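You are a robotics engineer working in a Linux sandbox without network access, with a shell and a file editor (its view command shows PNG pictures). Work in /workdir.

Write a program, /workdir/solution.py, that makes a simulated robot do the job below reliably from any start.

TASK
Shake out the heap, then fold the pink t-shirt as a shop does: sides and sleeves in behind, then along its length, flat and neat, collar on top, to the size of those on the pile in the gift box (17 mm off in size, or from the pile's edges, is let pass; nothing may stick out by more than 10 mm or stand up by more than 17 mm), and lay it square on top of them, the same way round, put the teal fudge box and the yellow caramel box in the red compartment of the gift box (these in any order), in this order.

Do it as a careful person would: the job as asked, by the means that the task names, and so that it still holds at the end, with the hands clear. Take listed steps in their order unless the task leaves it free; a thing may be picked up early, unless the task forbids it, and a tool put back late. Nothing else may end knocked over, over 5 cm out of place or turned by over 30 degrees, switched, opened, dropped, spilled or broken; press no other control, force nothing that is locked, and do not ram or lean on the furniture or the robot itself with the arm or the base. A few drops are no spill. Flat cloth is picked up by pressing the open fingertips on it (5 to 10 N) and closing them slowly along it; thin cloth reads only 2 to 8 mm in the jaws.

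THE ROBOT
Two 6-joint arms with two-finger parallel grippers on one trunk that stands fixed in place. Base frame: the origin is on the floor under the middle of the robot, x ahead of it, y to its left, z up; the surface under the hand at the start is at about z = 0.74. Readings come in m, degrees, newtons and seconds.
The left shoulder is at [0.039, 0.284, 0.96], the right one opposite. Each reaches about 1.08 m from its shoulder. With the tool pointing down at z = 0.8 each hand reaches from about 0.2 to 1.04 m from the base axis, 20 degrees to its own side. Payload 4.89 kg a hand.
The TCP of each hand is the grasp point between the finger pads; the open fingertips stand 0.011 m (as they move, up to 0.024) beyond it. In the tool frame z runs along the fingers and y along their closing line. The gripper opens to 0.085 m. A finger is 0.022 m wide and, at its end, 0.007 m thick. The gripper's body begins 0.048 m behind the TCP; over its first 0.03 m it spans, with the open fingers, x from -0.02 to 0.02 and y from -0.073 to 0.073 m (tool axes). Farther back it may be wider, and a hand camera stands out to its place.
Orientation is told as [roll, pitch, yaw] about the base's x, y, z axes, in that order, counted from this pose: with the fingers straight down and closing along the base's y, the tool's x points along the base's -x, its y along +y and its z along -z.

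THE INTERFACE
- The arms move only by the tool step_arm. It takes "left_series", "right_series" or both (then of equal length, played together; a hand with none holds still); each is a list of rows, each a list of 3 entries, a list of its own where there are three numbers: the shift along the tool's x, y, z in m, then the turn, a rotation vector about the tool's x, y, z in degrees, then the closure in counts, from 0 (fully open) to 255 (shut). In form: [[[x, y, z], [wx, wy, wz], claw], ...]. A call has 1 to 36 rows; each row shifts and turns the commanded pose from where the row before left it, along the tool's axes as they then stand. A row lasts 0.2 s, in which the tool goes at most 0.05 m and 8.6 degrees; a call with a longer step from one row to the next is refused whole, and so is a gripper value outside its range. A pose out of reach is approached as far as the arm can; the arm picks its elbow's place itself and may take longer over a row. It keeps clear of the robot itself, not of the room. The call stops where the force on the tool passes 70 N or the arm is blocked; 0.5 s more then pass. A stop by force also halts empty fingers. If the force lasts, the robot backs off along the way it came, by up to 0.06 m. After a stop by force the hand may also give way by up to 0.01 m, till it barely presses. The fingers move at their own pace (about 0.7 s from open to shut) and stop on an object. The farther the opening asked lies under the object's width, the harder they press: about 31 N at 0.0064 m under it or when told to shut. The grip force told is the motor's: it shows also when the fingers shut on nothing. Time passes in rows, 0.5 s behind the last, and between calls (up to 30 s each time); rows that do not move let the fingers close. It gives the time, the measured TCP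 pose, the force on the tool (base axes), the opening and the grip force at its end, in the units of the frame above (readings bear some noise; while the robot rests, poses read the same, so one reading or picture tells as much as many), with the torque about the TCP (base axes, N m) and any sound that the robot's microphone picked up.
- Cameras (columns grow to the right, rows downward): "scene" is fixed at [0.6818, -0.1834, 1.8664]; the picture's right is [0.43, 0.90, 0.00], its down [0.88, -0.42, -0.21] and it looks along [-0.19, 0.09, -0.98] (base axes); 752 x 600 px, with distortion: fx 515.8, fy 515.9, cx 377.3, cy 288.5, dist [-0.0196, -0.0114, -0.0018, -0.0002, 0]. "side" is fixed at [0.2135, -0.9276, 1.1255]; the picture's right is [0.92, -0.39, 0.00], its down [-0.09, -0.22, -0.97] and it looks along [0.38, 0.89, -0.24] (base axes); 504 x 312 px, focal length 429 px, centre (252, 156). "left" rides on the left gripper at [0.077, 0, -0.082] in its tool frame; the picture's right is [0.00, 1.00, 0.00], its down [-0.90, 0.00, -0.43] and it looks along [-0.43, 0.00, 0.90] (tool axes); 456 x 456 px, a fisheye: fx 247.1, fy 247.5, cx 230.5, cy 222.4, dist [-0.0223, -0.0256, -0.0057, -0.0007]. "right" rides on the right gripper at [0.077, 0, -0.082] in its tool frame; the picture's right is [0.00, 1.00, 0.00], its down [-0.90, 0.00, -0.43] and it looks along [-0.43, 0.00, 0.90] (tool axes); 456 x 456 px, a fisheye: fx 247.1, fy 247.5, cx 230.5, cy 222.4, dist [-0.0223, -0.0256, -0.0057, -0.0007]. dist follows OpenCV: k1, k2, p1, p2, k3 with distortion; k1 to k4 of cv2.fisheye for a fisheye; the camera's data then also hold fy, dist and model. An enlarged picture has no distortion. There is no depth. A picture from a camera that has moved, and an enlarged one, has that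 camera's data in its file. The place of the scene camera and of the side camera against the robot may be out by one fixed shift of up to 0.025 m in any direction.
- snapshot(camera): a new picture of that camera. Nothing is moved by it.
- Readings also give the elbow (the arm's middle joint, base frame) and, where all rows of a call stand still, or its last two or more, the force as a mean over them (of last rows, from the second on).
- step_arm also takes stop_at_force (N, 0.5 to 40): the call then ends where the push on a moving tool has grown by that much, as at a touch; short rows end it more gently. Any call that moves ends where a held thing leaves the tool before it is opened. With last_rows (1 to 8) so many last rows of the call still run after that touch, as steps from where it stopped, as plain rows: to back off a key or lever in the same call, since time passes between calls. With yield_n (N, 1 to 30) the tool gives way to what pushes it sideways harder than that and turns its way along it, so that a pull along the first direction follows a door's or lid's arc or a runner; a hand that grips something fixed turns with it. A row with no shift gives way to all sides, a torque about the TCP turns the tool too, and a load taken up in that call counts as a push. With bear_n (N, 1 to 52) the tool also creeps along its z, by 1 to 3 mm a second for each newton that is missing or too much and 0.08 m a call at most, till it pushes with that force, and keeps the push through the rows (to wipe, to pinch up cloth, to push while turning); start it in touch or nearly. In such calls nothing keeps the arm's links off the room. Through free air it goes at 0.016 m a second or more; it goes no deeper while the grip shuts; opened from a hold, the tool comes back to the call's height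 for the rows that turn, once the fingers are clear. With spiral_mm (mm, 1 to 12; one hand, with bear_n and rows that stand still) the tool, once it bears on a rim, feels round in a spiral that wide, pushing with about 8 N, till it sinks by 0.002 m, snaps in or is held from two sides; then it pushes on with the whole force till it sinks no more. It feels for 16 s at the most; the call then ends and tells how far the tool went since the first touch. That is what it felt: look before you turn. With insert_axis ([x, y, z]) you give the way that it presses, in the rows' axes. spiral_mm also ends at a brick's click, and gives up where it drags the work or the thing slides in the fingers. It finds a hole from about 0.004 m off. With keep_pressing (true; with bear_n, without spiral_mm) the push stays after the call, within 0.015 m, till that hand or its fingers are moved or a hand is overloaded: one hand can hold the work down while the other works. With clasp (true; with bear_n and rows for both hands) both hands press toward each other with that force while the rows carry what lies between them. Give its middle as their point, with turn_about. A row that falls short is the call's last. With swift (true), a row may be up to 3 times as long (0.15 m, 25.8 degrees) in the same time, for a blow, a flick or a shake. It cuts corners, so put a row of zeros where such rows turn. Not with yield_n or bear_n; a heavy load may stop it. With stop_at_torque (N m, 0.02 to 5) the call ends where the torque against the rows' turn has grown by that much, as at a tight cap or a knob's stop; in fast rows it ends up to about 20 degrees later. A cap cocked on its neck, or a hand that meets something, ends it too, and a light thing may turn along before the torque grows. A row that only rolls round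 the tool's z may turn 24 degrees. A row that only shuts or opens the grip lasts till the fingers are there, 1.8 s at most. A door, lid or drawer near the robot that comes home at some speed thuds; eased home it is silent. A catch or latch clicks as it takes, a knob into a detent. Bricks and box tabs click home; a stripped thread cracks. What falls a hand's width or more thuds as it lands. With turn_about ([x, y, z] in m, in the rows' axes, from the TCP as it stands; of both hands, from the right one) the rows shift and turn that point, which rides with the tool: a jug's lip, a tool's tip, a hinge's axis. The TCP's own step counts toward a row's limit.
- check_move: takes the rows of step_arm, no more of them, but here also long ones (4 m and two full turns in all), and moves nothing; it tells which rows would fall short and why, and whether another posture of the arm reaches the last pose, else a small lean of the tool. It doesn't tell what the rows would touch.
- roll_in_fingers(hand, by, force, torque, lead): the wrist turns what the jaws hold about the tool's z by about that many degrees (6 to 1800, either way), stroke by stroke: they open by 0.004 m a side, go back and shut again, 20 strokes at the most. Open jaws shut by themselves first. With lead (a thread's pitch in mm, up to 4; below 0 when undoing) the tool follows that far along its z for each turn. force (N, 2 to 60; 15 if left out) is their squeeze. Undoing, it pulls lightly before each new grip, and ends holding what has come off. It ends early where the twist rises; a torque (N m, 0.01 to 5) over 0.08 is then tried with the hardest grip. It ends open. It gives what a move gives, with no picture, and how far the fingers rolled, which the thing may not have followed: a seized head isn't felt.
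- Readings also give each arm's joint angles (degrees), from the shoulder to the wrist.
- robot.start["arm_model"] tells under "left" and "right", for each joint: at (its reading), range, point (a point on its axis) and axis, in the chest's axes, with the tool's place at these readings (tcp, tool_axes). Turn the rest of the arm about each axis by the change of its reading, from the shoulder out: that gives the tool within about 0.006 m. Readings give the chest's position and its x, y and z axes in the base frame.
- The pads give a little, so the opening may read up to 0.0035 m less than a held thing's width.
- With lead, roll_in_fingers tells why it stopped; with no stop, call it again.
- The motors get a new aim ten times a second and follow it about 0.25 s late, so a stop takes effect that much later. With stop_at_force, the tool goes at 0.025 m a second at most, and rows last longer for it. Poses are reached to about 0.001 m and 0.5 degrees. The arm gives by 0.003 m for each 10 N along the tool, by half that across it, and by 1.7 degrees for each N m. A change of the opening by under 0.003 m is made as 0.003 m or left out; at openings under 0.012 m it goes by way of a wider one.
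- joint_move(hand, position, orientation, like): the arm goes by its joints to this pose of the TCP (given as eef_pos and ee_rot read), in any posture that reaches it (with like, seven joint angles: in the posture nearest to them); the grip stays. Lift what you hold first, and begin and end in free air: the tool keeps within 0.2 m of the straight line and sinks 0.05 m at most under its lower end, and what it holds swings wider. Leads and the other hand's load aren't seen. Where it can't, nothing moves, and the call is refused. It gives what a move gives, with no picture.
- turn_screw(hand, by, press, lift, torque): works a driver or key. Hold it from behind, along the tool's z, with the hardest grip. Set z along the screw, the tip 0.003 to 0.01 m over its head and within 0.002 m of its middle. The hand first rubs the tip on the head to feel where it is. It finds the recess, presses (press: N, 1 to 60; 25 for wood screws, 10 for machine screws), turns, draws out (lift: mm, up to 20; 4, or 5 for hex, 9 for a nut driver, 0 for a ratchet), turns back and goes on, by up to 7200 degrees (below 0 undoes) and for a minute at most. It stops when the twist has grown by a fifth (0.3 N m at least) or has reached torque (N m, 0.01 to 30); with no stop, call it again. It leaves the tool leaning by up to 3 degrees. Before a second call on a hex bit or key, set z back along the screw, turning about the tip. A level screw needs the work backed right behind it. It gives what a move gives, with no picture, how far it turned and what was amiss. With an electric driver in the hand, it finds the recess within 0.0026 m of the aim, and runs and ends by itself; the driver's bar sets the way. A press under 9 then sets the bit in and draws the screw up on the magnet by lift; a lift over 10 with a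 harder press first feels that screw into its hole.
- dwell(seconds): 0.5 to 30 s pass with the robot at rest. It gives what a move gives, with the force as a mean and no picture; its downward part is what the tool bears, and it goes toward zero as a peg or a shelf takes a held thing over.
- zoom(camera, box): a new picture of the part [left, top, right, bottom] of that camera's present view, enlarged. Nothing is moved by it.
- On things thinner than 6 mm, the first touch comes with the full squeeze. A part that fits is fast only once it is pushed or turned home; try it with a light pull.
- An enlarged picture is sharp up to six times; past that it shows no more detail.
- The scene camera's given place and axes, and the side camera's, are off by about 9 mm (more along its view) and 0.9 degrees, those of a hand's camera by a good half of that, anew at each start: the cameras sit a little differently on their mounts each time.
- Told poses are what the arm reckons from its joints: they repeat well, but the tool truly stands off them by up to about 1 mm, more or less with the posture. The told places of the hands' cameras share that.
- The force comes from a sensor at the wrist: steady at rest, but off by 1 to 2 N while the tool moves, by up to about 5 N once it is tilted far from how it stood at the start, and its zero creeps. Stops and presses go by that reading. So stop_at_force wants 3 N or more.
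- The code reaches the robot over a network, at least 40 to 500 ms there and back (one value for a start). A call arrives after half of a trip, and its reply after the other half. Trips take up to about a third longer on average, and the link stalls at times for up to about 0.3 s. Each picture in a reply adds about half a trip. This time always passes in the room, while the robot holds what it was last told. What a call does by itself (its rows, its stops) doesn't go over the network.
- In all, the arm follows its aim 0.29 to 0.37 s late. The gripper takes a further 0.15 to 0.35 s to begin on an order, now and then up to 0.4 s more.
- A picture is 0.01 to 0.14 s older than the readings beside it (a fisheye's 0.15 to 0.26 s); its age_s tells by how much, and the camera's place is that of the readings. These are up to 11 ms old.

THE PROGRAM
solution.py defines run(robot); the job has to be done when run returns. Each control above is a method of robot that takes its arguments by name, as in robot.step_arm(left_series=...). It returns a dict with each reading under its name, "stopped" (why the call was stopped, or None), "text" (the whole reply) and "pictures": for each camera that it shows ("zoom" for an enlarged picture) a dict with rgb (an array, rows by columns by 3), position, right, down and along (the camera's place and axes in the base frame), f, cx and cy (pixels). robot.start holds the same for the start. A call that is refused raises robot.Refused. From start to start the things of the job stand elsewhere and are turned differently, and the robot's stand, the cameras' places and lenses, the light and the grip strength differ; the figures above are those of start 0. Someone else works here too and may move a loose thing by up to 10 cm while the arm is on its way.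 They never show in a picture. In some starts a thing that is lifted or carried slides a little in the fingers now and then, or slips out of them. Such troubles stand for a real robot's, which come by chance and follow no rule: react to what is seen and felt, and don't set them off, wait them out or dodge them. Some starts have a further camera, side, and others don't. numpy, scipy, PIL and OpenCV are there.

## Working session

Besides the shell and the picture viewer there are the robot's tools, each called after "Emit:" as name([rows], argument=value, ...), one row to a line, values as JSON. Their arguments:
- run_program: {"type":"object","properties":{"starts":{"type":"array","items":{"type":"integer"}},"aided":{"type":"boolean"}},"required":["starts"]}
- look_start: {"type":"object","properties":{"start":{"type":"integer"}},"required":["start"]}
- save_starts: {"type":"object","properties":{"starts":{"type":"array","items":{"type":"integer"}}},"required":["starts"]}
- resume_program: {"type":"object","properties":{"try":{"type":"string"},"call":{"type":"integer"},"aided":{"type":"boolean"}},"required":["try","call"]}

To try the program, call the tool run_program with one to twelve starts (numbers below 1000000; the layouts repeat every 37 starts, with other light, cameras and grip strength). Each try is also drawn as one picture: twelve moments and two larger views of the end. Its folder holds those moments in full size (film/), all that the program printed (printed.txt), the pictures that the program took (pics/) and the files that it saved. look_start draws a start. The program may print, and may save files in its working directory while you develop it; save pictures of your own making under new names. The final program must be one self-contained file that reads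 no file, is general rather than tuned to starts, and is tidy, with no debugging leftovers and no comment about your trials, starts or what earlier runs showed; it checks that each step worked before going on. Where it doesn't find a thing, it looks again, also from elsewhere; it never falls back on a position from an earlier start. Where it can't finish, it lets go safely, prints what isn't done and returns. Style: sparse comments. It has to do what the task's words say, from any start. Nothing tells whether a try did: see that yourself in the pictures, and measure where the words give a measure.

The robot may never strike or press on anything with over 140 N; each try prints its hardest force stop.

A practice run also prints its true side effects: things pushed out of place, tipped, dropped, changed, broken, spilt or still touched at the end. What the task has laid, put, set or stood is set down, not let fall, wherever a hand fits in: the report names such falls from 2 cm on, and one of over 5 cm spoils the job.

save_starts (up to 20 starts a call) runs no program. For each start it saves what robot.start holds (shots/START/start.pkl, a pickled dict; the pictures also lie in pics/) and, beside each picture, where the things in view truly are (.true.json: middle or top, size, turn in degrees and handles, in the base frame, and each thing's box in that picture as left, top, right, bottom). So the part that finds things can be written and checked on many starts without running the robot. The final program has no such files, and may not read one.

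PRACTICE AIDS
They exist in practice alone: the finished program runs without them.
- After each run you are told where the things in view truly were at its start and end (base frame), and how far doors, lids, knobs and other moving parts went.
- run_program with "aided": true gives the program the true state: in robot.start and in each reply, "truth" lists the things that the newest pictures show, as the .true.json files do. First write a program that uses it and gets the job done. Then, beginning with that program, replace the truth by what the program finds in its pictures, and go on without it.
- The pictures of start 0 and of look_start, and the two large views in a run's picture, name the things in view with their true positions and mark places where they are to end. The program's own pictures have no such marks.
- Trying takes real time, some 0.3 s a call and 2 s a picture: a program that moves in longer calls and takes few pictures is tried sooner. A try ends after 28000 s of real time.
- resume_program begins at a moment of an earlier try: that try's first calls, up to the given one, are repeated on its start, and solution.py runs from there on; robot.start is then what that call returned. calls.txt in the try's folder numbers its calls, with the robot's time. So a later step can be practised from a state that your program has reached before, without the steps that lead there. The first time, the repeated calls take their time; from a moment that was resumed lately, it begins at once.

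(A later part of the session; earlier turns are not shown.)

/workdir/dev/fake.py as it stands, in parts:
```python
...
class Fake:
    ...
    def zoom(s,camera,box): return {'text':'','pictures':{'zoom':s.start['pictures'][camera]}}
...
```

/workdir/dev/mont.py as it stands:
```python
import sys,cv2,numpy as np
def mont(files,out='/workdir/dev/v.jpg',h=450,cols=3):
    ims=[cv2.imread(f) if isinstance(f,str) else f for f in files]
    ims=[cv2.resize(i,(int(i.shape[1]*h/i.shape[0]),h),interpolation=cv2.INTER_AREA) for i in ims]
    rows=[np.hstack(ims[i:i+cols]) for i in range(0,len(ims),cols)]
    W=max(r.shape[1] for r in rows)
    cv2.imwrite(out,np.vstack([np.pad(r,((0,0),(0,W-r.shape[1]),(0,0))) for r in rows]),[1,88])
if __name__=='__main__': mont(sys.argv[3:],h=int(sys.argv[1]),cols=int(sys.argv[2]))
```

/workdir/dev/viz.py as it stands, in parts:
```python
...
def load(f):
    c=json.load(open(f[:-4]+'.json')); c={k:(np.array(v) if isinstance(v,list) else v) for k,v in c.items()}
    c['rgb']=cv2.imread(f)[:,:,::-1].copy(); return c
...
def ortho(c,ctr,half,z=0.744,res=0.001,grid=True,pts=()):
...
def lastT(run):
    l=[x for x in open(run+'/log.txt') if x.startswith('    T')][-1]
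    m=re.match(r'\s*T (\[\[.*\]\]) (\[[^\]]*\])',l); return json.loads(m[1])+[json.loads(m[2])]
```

Emit:
run_program(starts=[1,3,4,5,7], aided=true)

```text
start 1: the program ran to its end; ended at 56 s after 18 calls; force stops 0; side effects: none; picture: runs/007_start1/film.png
truly, at the start (base frame, m): pink t-shirt middle [0.726, -0.335, 0.772], its own corners (two of the hem, then the upper outer ends) [[0.715, -0.414, 0.741], [0.722, -0.341, 0.741], [0.833, -0.307, 0.741], [0.64, -0.373, 0.741]], the middle of its top edge [0.766, -0.258, 0.745], 21% lying open; teal fudge box middle [0.318, 0.33, 0.76], turned -87.0 degrees; red compartment of the gift box top [0.399, 0.274, 0.752], turned -87.0 degrees; yellow caramel box middle [0.324, 0.21, 0.76], turned -87.0 degrees; folded white t-shirt middle [0.562, 0.281, 0.783], turned -87.0 degrees; folded red t-shirt middle [0.571, 0.285, 0.762], turned -87.0 degrees; brown gift box middle [0.535, 0.281, 0.762], turned -87.0 degrees; present board middle [0.503, 0.279, 0.744], turned -87.0 degrees
truly, at the end (base frame, m): pink t-shirt middle [0.454, -0.199, 0.746], its own corners (two of the hem, then the upper outer ends) [[0.662, -0.068, 0.742], [0.652, -0.365, 0.746], [0.365, -0.436, 0.748], [0.344, 0.046, 0.748]], the middle of its top edge [0.411, -0.195, 0.742], 79% lying open; teal fudge box middle [0.318, 0.33, 0.76], turned -87.0 degrees; red compartment of the gift box top [0.399, 0.274, 0.752], turned -87.0 degrees; yellow caramel box middle [0.324, 0.21, 0.76], turned -87.0 degrees; folded white t-shirt middle [0.562, 0.281, 0.783], turned -87.0 degrees; brown gift box middle [0.535, 0.281, 0.762], turned -87.0 degrees; present board middle [0.503, 0.279, 0.744], turned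 -87.0 degrees; folded red t-shirt middle [0.571, 0.285, 0.762], turned -87.0 degrees

start 3: the program ran to its end; ended at 46 s after 14 calls; force stops 0; side effects: none; picture: runs/007_start3/film.png
truly, at the start (base frame, m): pink t-shirt middle [0.744, -0.4, 0.772], its own corners (two of the hem, then the upper outer ends) [[0.751, -0.479, 0.741], [0.74, -0.407, 0.741], [0.841, -0.348, 0.741], [0.668, -0.458, 0.741]], the middle of its top edge [0.764, -0.316, 0.745], 20% lying open; teal fudge box middle [0.373, 0.288, 0.76], turned -81.0 degrees; red compartment of the gift box top [0.46, 0.241, 0.752], turned -81.0 degrees; yellow caramel box middle [0.392, 0.169, 0.76], turned -81.0 degrees; folded white t-shirt middle [0.621, 0.266, 0.783], turned -80.0 degrees; folded red t-shirt middle [0.629, 0.273, 0.762], turned -81.0 degrees; brown gift box middle [0.594, 0.263, 0.762], turned -81.0 degrees; present board middle [0.562, 0.258, 0.744], turned -81.0 degrees
truly, at the end (base frame, m): pink t-shirt middle [0.545, -0.222, 0.748], its own corners (two of the hem, then the upper outer ends) [[0.758, -0.341, 0.742], [0.694, -0.034, 0.747], [0.434, 0.004, 0.748], [0.498, -0.457, 0.745]], the middle of its top edge [0.546, -0.222, 0.742], 68% lying open; teal fudge box middle [0.373, 0.288, 0.76], turned -81.0 degrees; red compartment of the gift box top [0.46, 0.241, 0.752], turned -81.0 degrees; yellow caramel box middle [0.392, 0.169, 0.76], turned -81.0 degrees; folded white t-shirt middle [0.621, 0.266, 0.783], turned -80.0 degrees; present board middle [0.562, 0.258, 0.744], turned -81.0 degrees; brown gift box middle [0.594, 0.263, 0.762], turned -81.0 degrees; folded red t-shirt middle [0.629, 0.273, 0.762], turned -81.0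 degrees

start 4: the program ran to its end; ended at 53 s after 18 calls; force stops 0; side effects: none; picture: runs/007_start4/film.png
truly, at the start (base frame, m): pink t-shirt middle [0.765, -0.458, 0.772], its own corners (two of the hem, then the upper outer ends) [[0.77, -0.537, 0.741], [0.761, -0.465, 0.741], [0.863, -0.407, 0.741], [0.688, -0.514, 0.741]], the middle of its top edge [0.786, -0.374, 0.745], 21% lying open; teal fudge box middle [0.378, 0.185, 0.76], turned -92.0 degrees; red compartment of the gift box top [0.454, 0.121, 0.752], turned -92.0 degrees; yellow caramel box middle [0.366, 0.088, 0.76], turned 36.0 degrees; folded white t-shirt middle [0.617, 0.113, 0.783], turned -92.0 degrees; folded red t-shirt middle [0.623, 0.111, 0.762], turned -93.0 degrees; brown gift box middle [0.59, 0.115, 0.762], turned -92.0 degrees; present board middle [0.557, 0.117, 0.744], turned -92.0 degrees
truly, at the end (base frame, m): pink t-shirt middle [0.467, -0.362, 0.746], its own corners (two of the hem, then the upper outer ends) [[0.685, -0.226, 0.742], [0.656, -0.535, 0.742], [0.365, -0.593, 0.747], [0.369, -0.111, 0.755]], the middle of its top edge [0.43, -0.356, 0.742], 76% lying open; teal fudge box middle [0.378, 0.185, 0.76], turned -92.0 degrees; red compartment of the gift box top [0.454, 0.121, 0.752], turned -92.0 degrees; yellow caramel box middle [0.366, 0.088, 0.76], turned 36.0 degrees

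start 5: the program ran to its end; ended at 43 s after 14 calls; force stops 0; side effects: none; picture: runs/007_start5/film.png
truly, at the start (base frame, m): pink t-shirt middle [0.696, -0.32, 0.772], its own corners (two of the hem, then the upper outer ends) [[0.73, -0.391, 0.741], [0.695, -0.327, 0.741], [0.769, -0.237, 0.741], [0.646, -0.399, 0.741]], the middle of its top edge [0.686, -0.234, 0.745], 21% lying open; teal fudge box middle [0.335, 0.329, 0.76], turned -97.0 degrees; red compartment of the gift box top [0.406, 0.26, 0.752], turned -97.0 degrees; yellow caramel box middle [0.32, 0.254, 0.76], turned -177.0 degrees; folded white t-shirt middle [0.567, 0.239, 0.783], turned -97.0 degrees; folded red t-shirt middle [0.573, 0.233, 0.762], turned -98.0 degrees; brown gift box middle [0.541, 0.243, 0.762], turned -97.0 degrees; present board middle [0.508, 0.247, 0.744], turned -97.0 degrees
truly, at the end (base frame, m): pink t-shirt middle [0.406, -0.197, 0.747], its own corners (two of the hem, then the upper outer ends) [[0.585, -0.369, 0.742], [0.605, -0.056, 0.747], [0.354, 0.033, 0.755], [0.303, -0.415, 0.754]], the middle of its top edge [0.411, -0.199, 0.742], 69% lying open; teal fudge box middle [0.335, 0.329, 0.76], turned -97.0 degrees; red compartment of the gift box top [0.406, 0.26, 0.752], turned -97.0 degrees; yellow caramel box middle [0.32, 0.254, 0.76], turned -177.0 degrees; folded white t-shirt middle [0.567, 0.239, 0.783], turned -97.0 degrees; present board middle [0.508, 0.247, 0.744], turned -97.0 degrees; brown gift box middle [0.541, 0.243, 0.762], turned -97.0 degrees; folded red t-shirt middle [0.573, 0.233, 0.762], turned -98.0 degrees

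start 7: the program ran to its end; ended at 52 s after 18 calls; force stops 0; side effects: none; picture: runs/007_start7/film.png
truly, at the start (base frame, m): pink t-shirt middle [0.742, -0.312, 0.772], its own corners (two of the hem, then the upper outer ends) [[0.726, -0.389, 0.741], [0.737, -0.317, 0.741], [0.85, -0.29, 0.741], [0.653, -0.345, 0.741]], the middle of its top edge [0.785, -0.237, 0.745], 21% lying open; teal fudge box middle [0.383, 0.39, 0.76], turned -93.0 degrees; red compartment of the gift box top [0.459, 0.327, 0.752], turned -93.0 degrees; yellow caramel box middle [0.378, 0.27, 0.76], turned -93.0 degrees; folded white t-shirt middle [0.622, 0.318, 0.783], turned -92.0 degrees; folded red t-shirt middle [0.628, 0.317, 0.762], turned -93.0 degrees; brown gift box middle [0.595, 0.321, 0.762], turned -93.0 degrees; present board middle [0.562, 0.322, 0.744], turned -93.0 degrees
truly, at the end (base frame, m): pink t-shirt middle [0.458, -0.166, 0.746], its own corners (two of the hem, then the upper outer ends) [[0.669, -0.016, 0.742], [0.652, -0.32, 0.745], [0.356, -0.391, 0.741], [0.35, 0.077, 0.75]], the middle of its top edge [0.417, -0.168, 0.742], 76% lying open; teal fudge box middle [0.383, 0.39, 0.76], turned -93.0 degrees; red compartment of the gift box top [0.459, 0.327, 0.752], turned -93.0 degrees; yellow caramel box middle [0.378, 0.27, 0.76], turned -93.0 degrees; folded white t-shirt middle [0.622, 0.318, 0.783], turned -92.0 degrees; present board middle [0.562, 0.322, 0.744], turned -93.0 degrees; brown gift box middle [0.595, 0.321, 0.762], turned -93.0 degrees; folded red t-shirt middle [0.628, 0.317, 0.762], turned -93.0 degrees
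```

```bash
cd /workdir; for i in 1 3 4 5 7; do echo $i $(head -1 runs/007_start$i/log.txt) $(grep span runs/007_start$i/log.txt) $(grep "^\[" runs/007_start$i/log.txt | tail -1); grep "  >" runs/007_start$i/log.txt | cut -c1-150; done; cut -c1-150 runs/007_start1/log.txt | grep -v "  T"; python3 dev/mont.py 300 6 $(for i in 1 4 7; do ls runs/007_start$i/pics/*.png | grep -v /000; done); cp dev/v.jpg dev/v2.jpg;  python3 dev/mont.py 330 4 $(for i in 3 5; do ls runs/007_start$i/pics/*.png | grep -v /000; done)
```

```text
1 var 0 span 0.48936507656596906 [18] zoom n=0 {'camera': 'scene', 'box': [255, 9, 589, 344]} wall 622 t=None
     > stopped in row 2 (right hand): the force on the tool changed by as much as was asked; the commanded pose now lies on the row's line, as far alo
3 var 1 span 0.480725826398414 [14] zoom n=0 {'camera': 'scene', 'box': [283, 265, 543, 525]} wall 526 t=None
     > stopped in row 2 (right hand): the force on the tool changed by as much as was asked; the commanded pose now lies on the row's line, as far alo
4 var 0 span 0.4760187086577726 [18] zoom n=0 {'camera': 'scene', 'box': [188, 279, 481, 573]} wall 607 t=None
     > stopped in row 2 (right hand): the force on the tool changed by as much as was asked; the commanded pose now lies on the row's line, as far alo
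5 var 1 span 0.4705549087927715 [14] zoom n=0 {'camera': 'scene', 'box': [229, 237, 529, 537]} wall 501 t=None
     > stopped in row 2 (left hand): the force on the tool changed by as much as was asked; the commanded pose now lies on the row's line, as far alon
     > right hand out of reach, approached as far as the arm can: row 20 (row 20: the arm would meet the robot's body; short by 0.038 m and 0.0 degree
7 var 0 span 0.48844644069070975 [18] zoom n=0 {'camera': 'scene', 'box': [264, 235, 576, 547]} wall 587 t=None
     > stopped in row 2 (left hand): the force on the tool changed by as much as was asked; the commanded pose now lies on the row's line, as far alon
var 0
dA [-0.75950872 -0.65049712] [-0.67660733  0.73634402]
[1] step_arm n=12 {} wall 13 t=3.3
     right [0.8272, -0.3185, 0.7665] [-0.2, 0.1, 40.6] [0.3, 0.1, 1.7] 0.04 0.1
[2] step_arm n=2 {'bear_n': 7} wall 112 t=10.2
     right [0.8271, -0.3178, 0.7668] [0.1, -0.3, 40.7] [-1.0, 0.0, 8.0] 0.004 6.1
[3] step_arm n=14 {'swift': True} wall 164 t=14.0
     left [0.4743, 0.2581, 1.0204] [0.0, -54.8, -77.1] [0.0, -0.5, 1.2] 0.0852 0.0
     right [0.6043, -0.0927, 1.3589] [4.1, 1.9, -87.2] [0.2, 0.2, -1.0] 0.0032 4.5
[4] step_arm n=8 {'swift': True} wall 198 t=17.7
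     right [0.603, -0.0963, 1.3603] [4.1, 2.0, -87.2] [0.4, -0.1, -1.2] 0.0032 4.4
[5] snapshot n=0 {'camera': 'side'} wall 201 t=None
[6] zoom n=0 {'camera': 'left', 'box': [80, 20, 380, 320]} wall 205 t=None
[7] step_arm n=30 {} wall 285 t=25.3
     left [0.4469, 0.3768, 1.0389] [-0.1, -0.1, 2.9] [0.3, 0.1, 0.0] 0.0852 0.0
     right [0.5628, -0.4384, 0.7899] [4.1, 2.3, -86.9] [0.7, 0.9, -0.3] 0.0032 4.6
[8] zoom n=0 {'camera': 'scene', 'box': [250, 1, 583, 334]} wall 291 t=None
[9] step_arm n=21 {} wall 362 t=30.6
     left [0.6152, 0.0083, 0.7674] [0.1, -0.2, -118.0] [0.2, 0.0, 0.4] 0.0404 0.2
[10] step_arm n=2 {'bear_n': 7} wall 460 t=37.1
     left [0.6155, 0.0078, 0.7657] [0.5, -0.2, -118.0] [0.9, 0.0, 8.1] 0.0032 4.4
[11] step_arm n=9 {'swift': True} wall 495 t=39.8
     left [0.6001, -0.0067, 1.2388] [-0.2, 0.0, -86.9] [-0.1, 0.2, -0.6] 0.0029 3.7
     right [0.6167, -0.3646, 1.2394] [0.3, -0.2, -87.2] [-0.1, 0.1, -0.8] 0.0032 5.0
[12] step_arm n=2 {'stop_at_force': 3} wall 533 t=43.9
     left [0.5953, 0.0644, 1.2402] [-0.1, 0.3, -86.9] [0.1, -2.0, -0.3] 0.0029 4.0
     right [0.6211, -0.4363, 1.2393] [-0.2, 0.3, -87.1] [0.2, 2.4, -0.4] 0.0032 4.8
     > stopped in row 2 (right hand): the force on the tool changed by as much as was asked; the commanded pose now lies on the row's line, as far alo
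span 0.48936507656596906
[13] snapshot n=0 {'camera': 'side'} wall 537 t=None
[14] step_arm n=5 {'swift': True} wall 552 t=46.1
     left [0.5943, 0.059, 1.2603] [-0.2, -0.2, -86.8] [0.2, -1.0, -0.5] 0.0029 3.7
     right [0.6194, -0.43, 1.2601] [0.1, -0.4, -86.6] [0.1, 1.2, -0.5] 0.0032 5.0
[15] snapshot n=0 {'camera': 'side'} wall 554 t=None
[16] step_arm n=21 {} wall 602 t=51.4
     left [0.3456, 0.0473, 0.7702] [0.2, 0.2, -87.3] [0.4, -1.0, 0.3] 0.0029 4.1
     right [0.3706, -0.4406, 0.7714] [0.2, -0.1, -87.4] [0.7, 1.7, 0.8] 0.0032 4.4
[17] step_arm n=12 {'swift': True} wall 620 t=55.7
     left [0.4005, 0.4505, 1.0987] [-0.2, 0.1, -0.1] [-0.1, 0.1, -0.4] 0.0416 0.0
     right [0.3023, -0.7022, 1.0982] [0.4, -0.2, 0.2] [0.7, 0.1, -0.2] 0.0412 0.1
[18] zoom n=0 {'camera': 'scene', 'box': [255, 9, 589, 344]} wall 622 t=None
```

View /workdir/dev/v2.jpg

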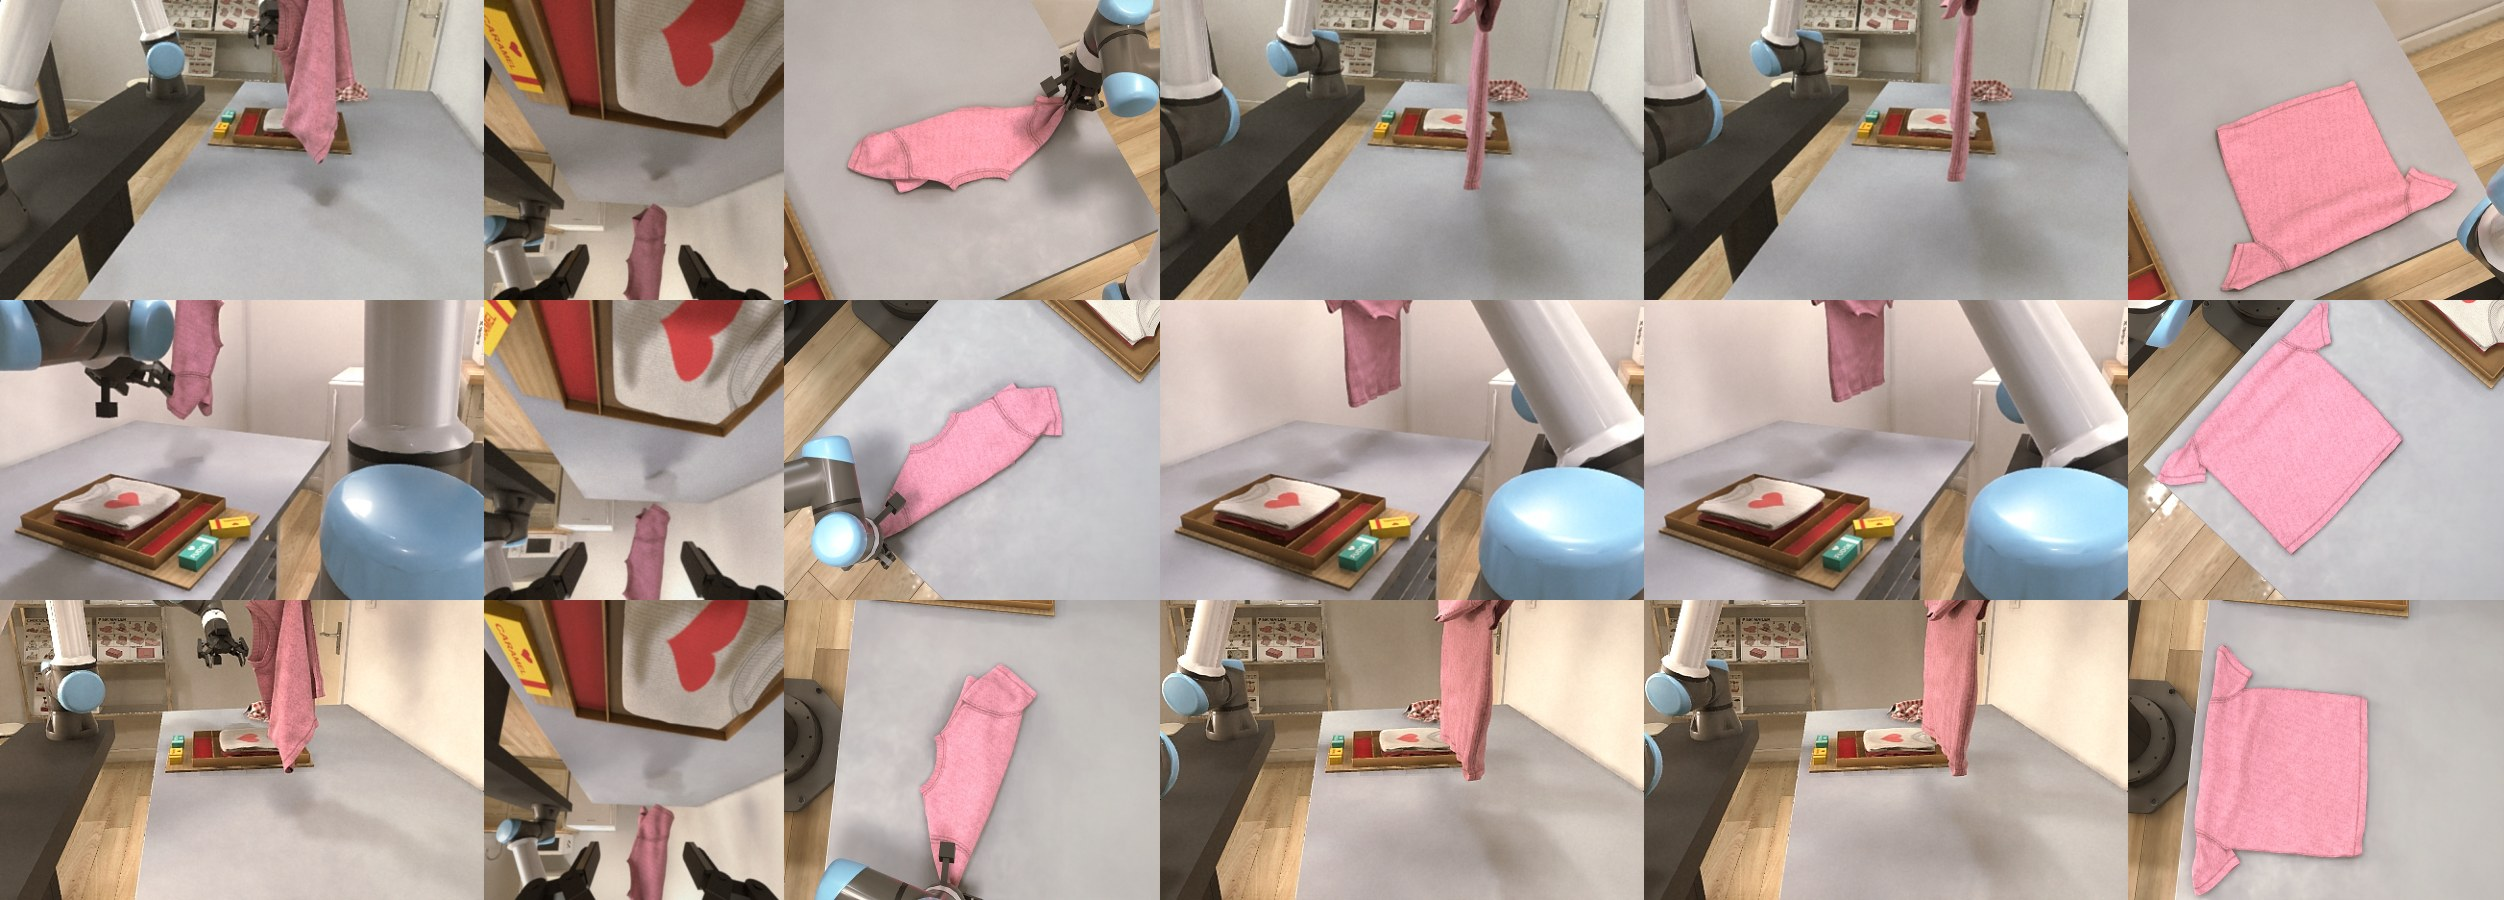

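View /workdir/dev/v.jpg

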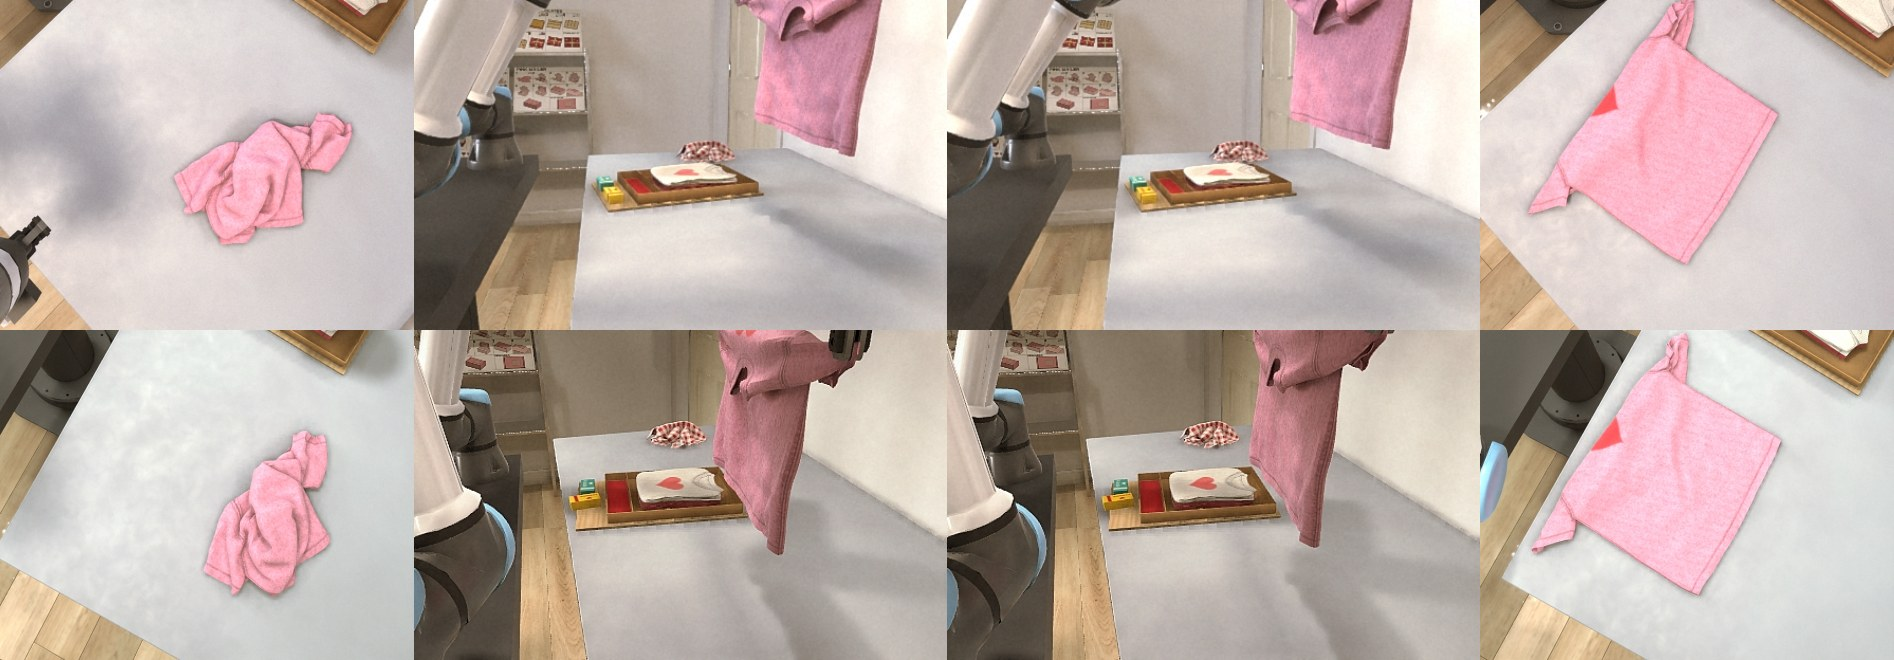

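```bash
cd /workdir/dev; python3 -c "
from viz import *; from mont import mont
ims=[]
for s,k in ((7,-1),(4,-1),(7,-2)):
    r=f'/workdir/runs/007_start{s}'; T=lastT(r); c=load(sorted(glob.glob(r+'/pics/*zoom.png'))[k])
    ims.append(ortho(c,np.mean(T,0)+[0.05 if k==-2 else 0,0,0],0.3,res=0.00085,pts=T if k==-1 else ()))
mont(ims,h=705)"
```

```text
(no output)
```

View /workdir/dev/v.jpg

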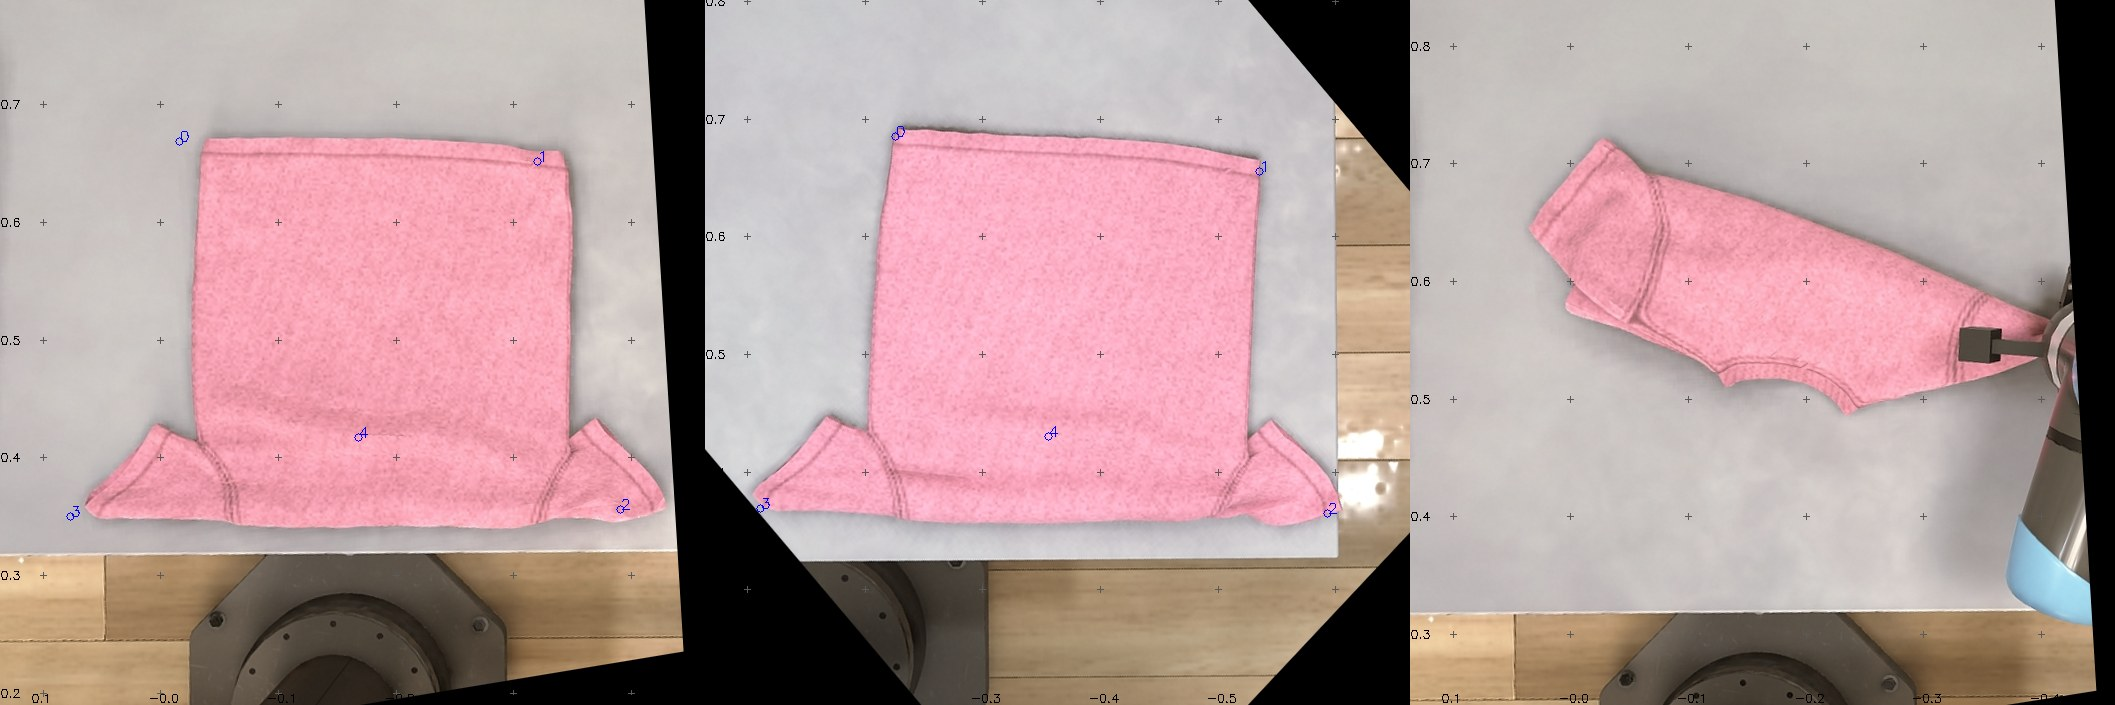

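```bash
cd /workdir; ls; ls src dev runs; cat src/10_motion.py
```

```text
dev
pics
runs
shots
solution.py
src
start0
dev:
base0.py
dbg.py
e1.py
e2.py
e3.py
e4.py
e5.py
fake.py
m0.jpg
m12.jpg
m18.jpg
m6.jpg
mont.py
side.jpg
v.jpg
v2.jpg
viz.py

runs:
002_start2
003_start0
004_start10
004_start11
004_start12
004_start7
005_start1
005_start11
005_start12
005_start13
005_start3
005_start4
005_start5
005_start7
005_start9
006_start1
006_start4
007_start1
007_start3
007_start4
007_start5
007_start7

src:
10_motion.py
import time

import cv2
import numpy as np
from scipy import ndimage, optimize
from scipy.spatial import cKDTree
from scipy.spatial.transform import Rotation

HANDS = ("left", "right")
UP = np.array([0.0, 0.0, 1.0])
TOOL_DOWN = np.diag([-1.0, 1.0, -1.0])
SHUT = 255
STRETCHED = 0.806


def unit(v):
    v = np.asarray(v, float)
    return v / (np.linalg.norm(v) + 1e-12)


def norm(v):
    return float(np.linalg.norm(v))


def bearing(v):
    return float(np.degrees(np.arctan2(v[1], v[0])))


def heading(deg):
    return np.array([np.cos(np.radians(deg)), np.sin(np.radians(deg))])


def perp(v):
    return np.array([-v[1], v[0]])


def wrap(deg, period=360.0):
    return (deg + period / 2) % period - period / 2


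def claw_for(opening):
    return int(np.clip(round(SHUT * (1 - opening / 0.0852)), 0, SHUT))


def tip_length(opening):
    return 0.0239 - 2.5 * max(opening - 0.012, 0.0) ** 2


def orientation(yaw, lean):
    """Tool axes for a yaw and a lean: the way, and by how many degrees, the fingers point off the vertical."""
    tilt = Rotation.from_rotvec([lean[1], -lean[0], 0.0], degrees=True)
    return (tilt * Rotation.from_euler("z", yaw, degrees=True)).as_matrix() @ TOOL_DOWN


class Pose:
    """A waypoint; what is None stays as it is."""

    def __init__(self, p=None, yaw=None, lean=None, claw=None):
        self.p = None if p is None else np.array(p, float)
        self.lean = None if lean is None else np.array(lean, float)
        self.yaw, self.claw = yaw, claw

    def after(self, other):
        pairs = zip((self.p, self.yaw, self.lean, self.claw), (other.p, other.yaw, other.lean, other.claw))
        return Pose(*(old if new is None else new for new, old in pairs))


class Arms:
    def __init__(self, robot):
        self.robot = robot
        self.now = robot.start
        self.claw = {h: SHUT if self.now[h + "_grasp_force"] > 5 else claw_for(self.opening(h)) for h in HANDS}
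        self.base = {"left": np.array([0.06, 0.42, 0.96]), "right": np.array([0.06, -0.42, 0.96])}

    def position(self, hand):
        return np.array(self.now[hand + "_eef_pos"])

    def axes(self, hand):
        return Rotation.from_euler("xyz", self.now[hand + "_ee_rot"], degrees=True).as_matrix() @ TOOL_DOWN

    def force(self, hand):
        return np.array(self.now[hand + "_ft_force"])

    def opening(self, hand):
        return self.now[hand + "_opening"]

    def arm_bearing(self, hand, p):
        d = p[:2] - self.base[hand][:2]
        offset = np.degrees(np.arcsin(min(1.0, 0.134 / max(norm(d), 1e-6))))
        return bearing(d) + (offset if hand == "left" else -offset)

    def pose(self, hand):
        p, axes = self.position(hand), self.axes(hand)
        lean = unit(axes[:2, 2]) * np.degrees(np.arccos(np.clip(-axes[2, 2], -1, 1)))
        yaw = bearing((orientation(0, lean) @ TOOL_DOWN).T @ -axes[:, 0])
        middle = self.arm_bearing(hand, p - 0.242 * axes[:, 2])
        return Pose(p, middle + wrap(yaw - middle), lean, self.claw[hand])

    def span(self, hand, p, lean):
        """Distance from shoulder to wrist that a pose asks of the arm."""
        along = orientation(0, lean)[:, 2]
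        wrist = p - 0.242 * along
        across = np.append(perp(heading(self.arm_bearing(hand, wrist))), 0.0)
        side = 0.134 if hand == "left" else -0.134
        return norm(wrist - self.base[hand] + side * across - 0.1 * unit(np.cross(along, across)))

    def reaching(self, hand, p, lean=(0.0, 0.0)):
        """The lean nearest to the given one with which the arm reaches p."""
        lean = np.array(lean, float)
        if self.span(hand, p, lean) <= STRETCHED:
            return lean
        far = 80.0 * unit(p[:2] - self.base[hand][:2])
        low, high = 0.0, 1.0
        for _ in range(9):
            mid = (low + high) / 2
            low, high = (low, mid) if self.span(hand, p, lean + mid * (far - lean)) <= STRETCHED else (mid, high)
        return lean + high * (far - lean)

    def rows(self, ways, step, turn):
        at = {h: self.pose(h) for h in ways}
        state = {h: (self.position(h) - self.give(h), self.axes(h)) for h in ways}
        series = {h: [] for h in ways}
        for i in range(max(len(w) for w in ways.values())):
            goal = {h: w[i].after(at[h]) if i < len(w) else at[h] for h, w in ways.items()}
            ends = {h: [self.reaching(h, q.p, q.lean) for q in (at[h], goal[h])] for h in ways}
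            count = max(max(norm(goal[h].p - at[h].p) / step,
                            np.hypot(goal[h].yaw - at[h].yaw, norm(ends[h][1] - ends[h][0])) / turn) for h in ways)
            count = max(1, int(np.ceil(count - 1e-6)))
            for k in range(1, count + 1):
                t, targets = k / count, {}
                for h in ways:
                    p = at[h].p + t * (goal[h].p - at[h].p)
                    lean = self.reaching(h, p, ends[h][0] + t * (ends[h][1] - ends[h][0]))
                    targets[h] = (p, orientation(at[h].yaw + t * (goal[h].yaw - at[h].yaw), lean))
                self.append_rows(series, state, targets, {h: goal[h].claw for h in ways}, max(step, 0.048), max(turn, 8.2))
            at = goal
        return series

    @staticmethod
    def append_rows(series, state, targets, claws, longest, widest):
        turns = {h: Rotation.from_matrix(state[h][1].T @ axes) for h, (_, axes) in targets.items()}
        parts = max(max(norm(p - state[h][0]) / longest, np.degrees(turns[h].magnitude()) / widest)
                    for h, (p, _) in targets.items())
        parts = max(1, int(np.ceil(parts - 0.03)))
        for h, (p, _) in targets.items():
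            shift, turn = (p - state[h][0]) / parts, turns[h].as_rotvec(degrees=True) / parts
            for _ in range(parts):
                here, axes = state[h]
                series[h].append([(axes.T @ shift).tolist(), turn.tolist(), int(claws[h])])
                state[h] = (here + shift, axes @ Rotation.from_rotvec(turn, degrees=True).as_matrix())

    def give(self, hand):
        """How far a push from below holds the tool off its commanded place."""
        push = self.force(hand)[2]
        return UP * 0.0003 * push if push > 3 and self.axes(hand)[2, 2] < -0.8 else np.zeros(3)

    def play(self, series, **options):
        """Runs rows; False where a stop or the reach cut them short."""
        for first in range(0, len(next(iter(series.values()))), 36):
            part = {h: rows[first:first + 36] for h, rows in series.items()}
            self.now = self.robot.step_arm(**{h + "_series": rows for h, rows in part.items()}, **options)
            self.claw.update({h: rows[-1][2] for h, rows in part.items()})
            if self.now["stopped"] or "out of reach" in self.now["text"]:
                return False
        return True

    def go(self, ways, step=0.048, turn=8.0, **options):
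        """Leads the hands through their waypoints, in step with each other."""
        ways = {h: w if isinstance(w, list) else [w] for h, w in ways.items()}
        if step > 0.048 or turn > 8.2:
            options["swift"] = True
        return self.play(self.rows(ways, step, turn), **options)

    def work_claws(self, hands, claws, **options):
        return self.play({h: [[[0, 0, 0], [0, 0, 0], c] for c in claws] for h in hands}, **options)
```

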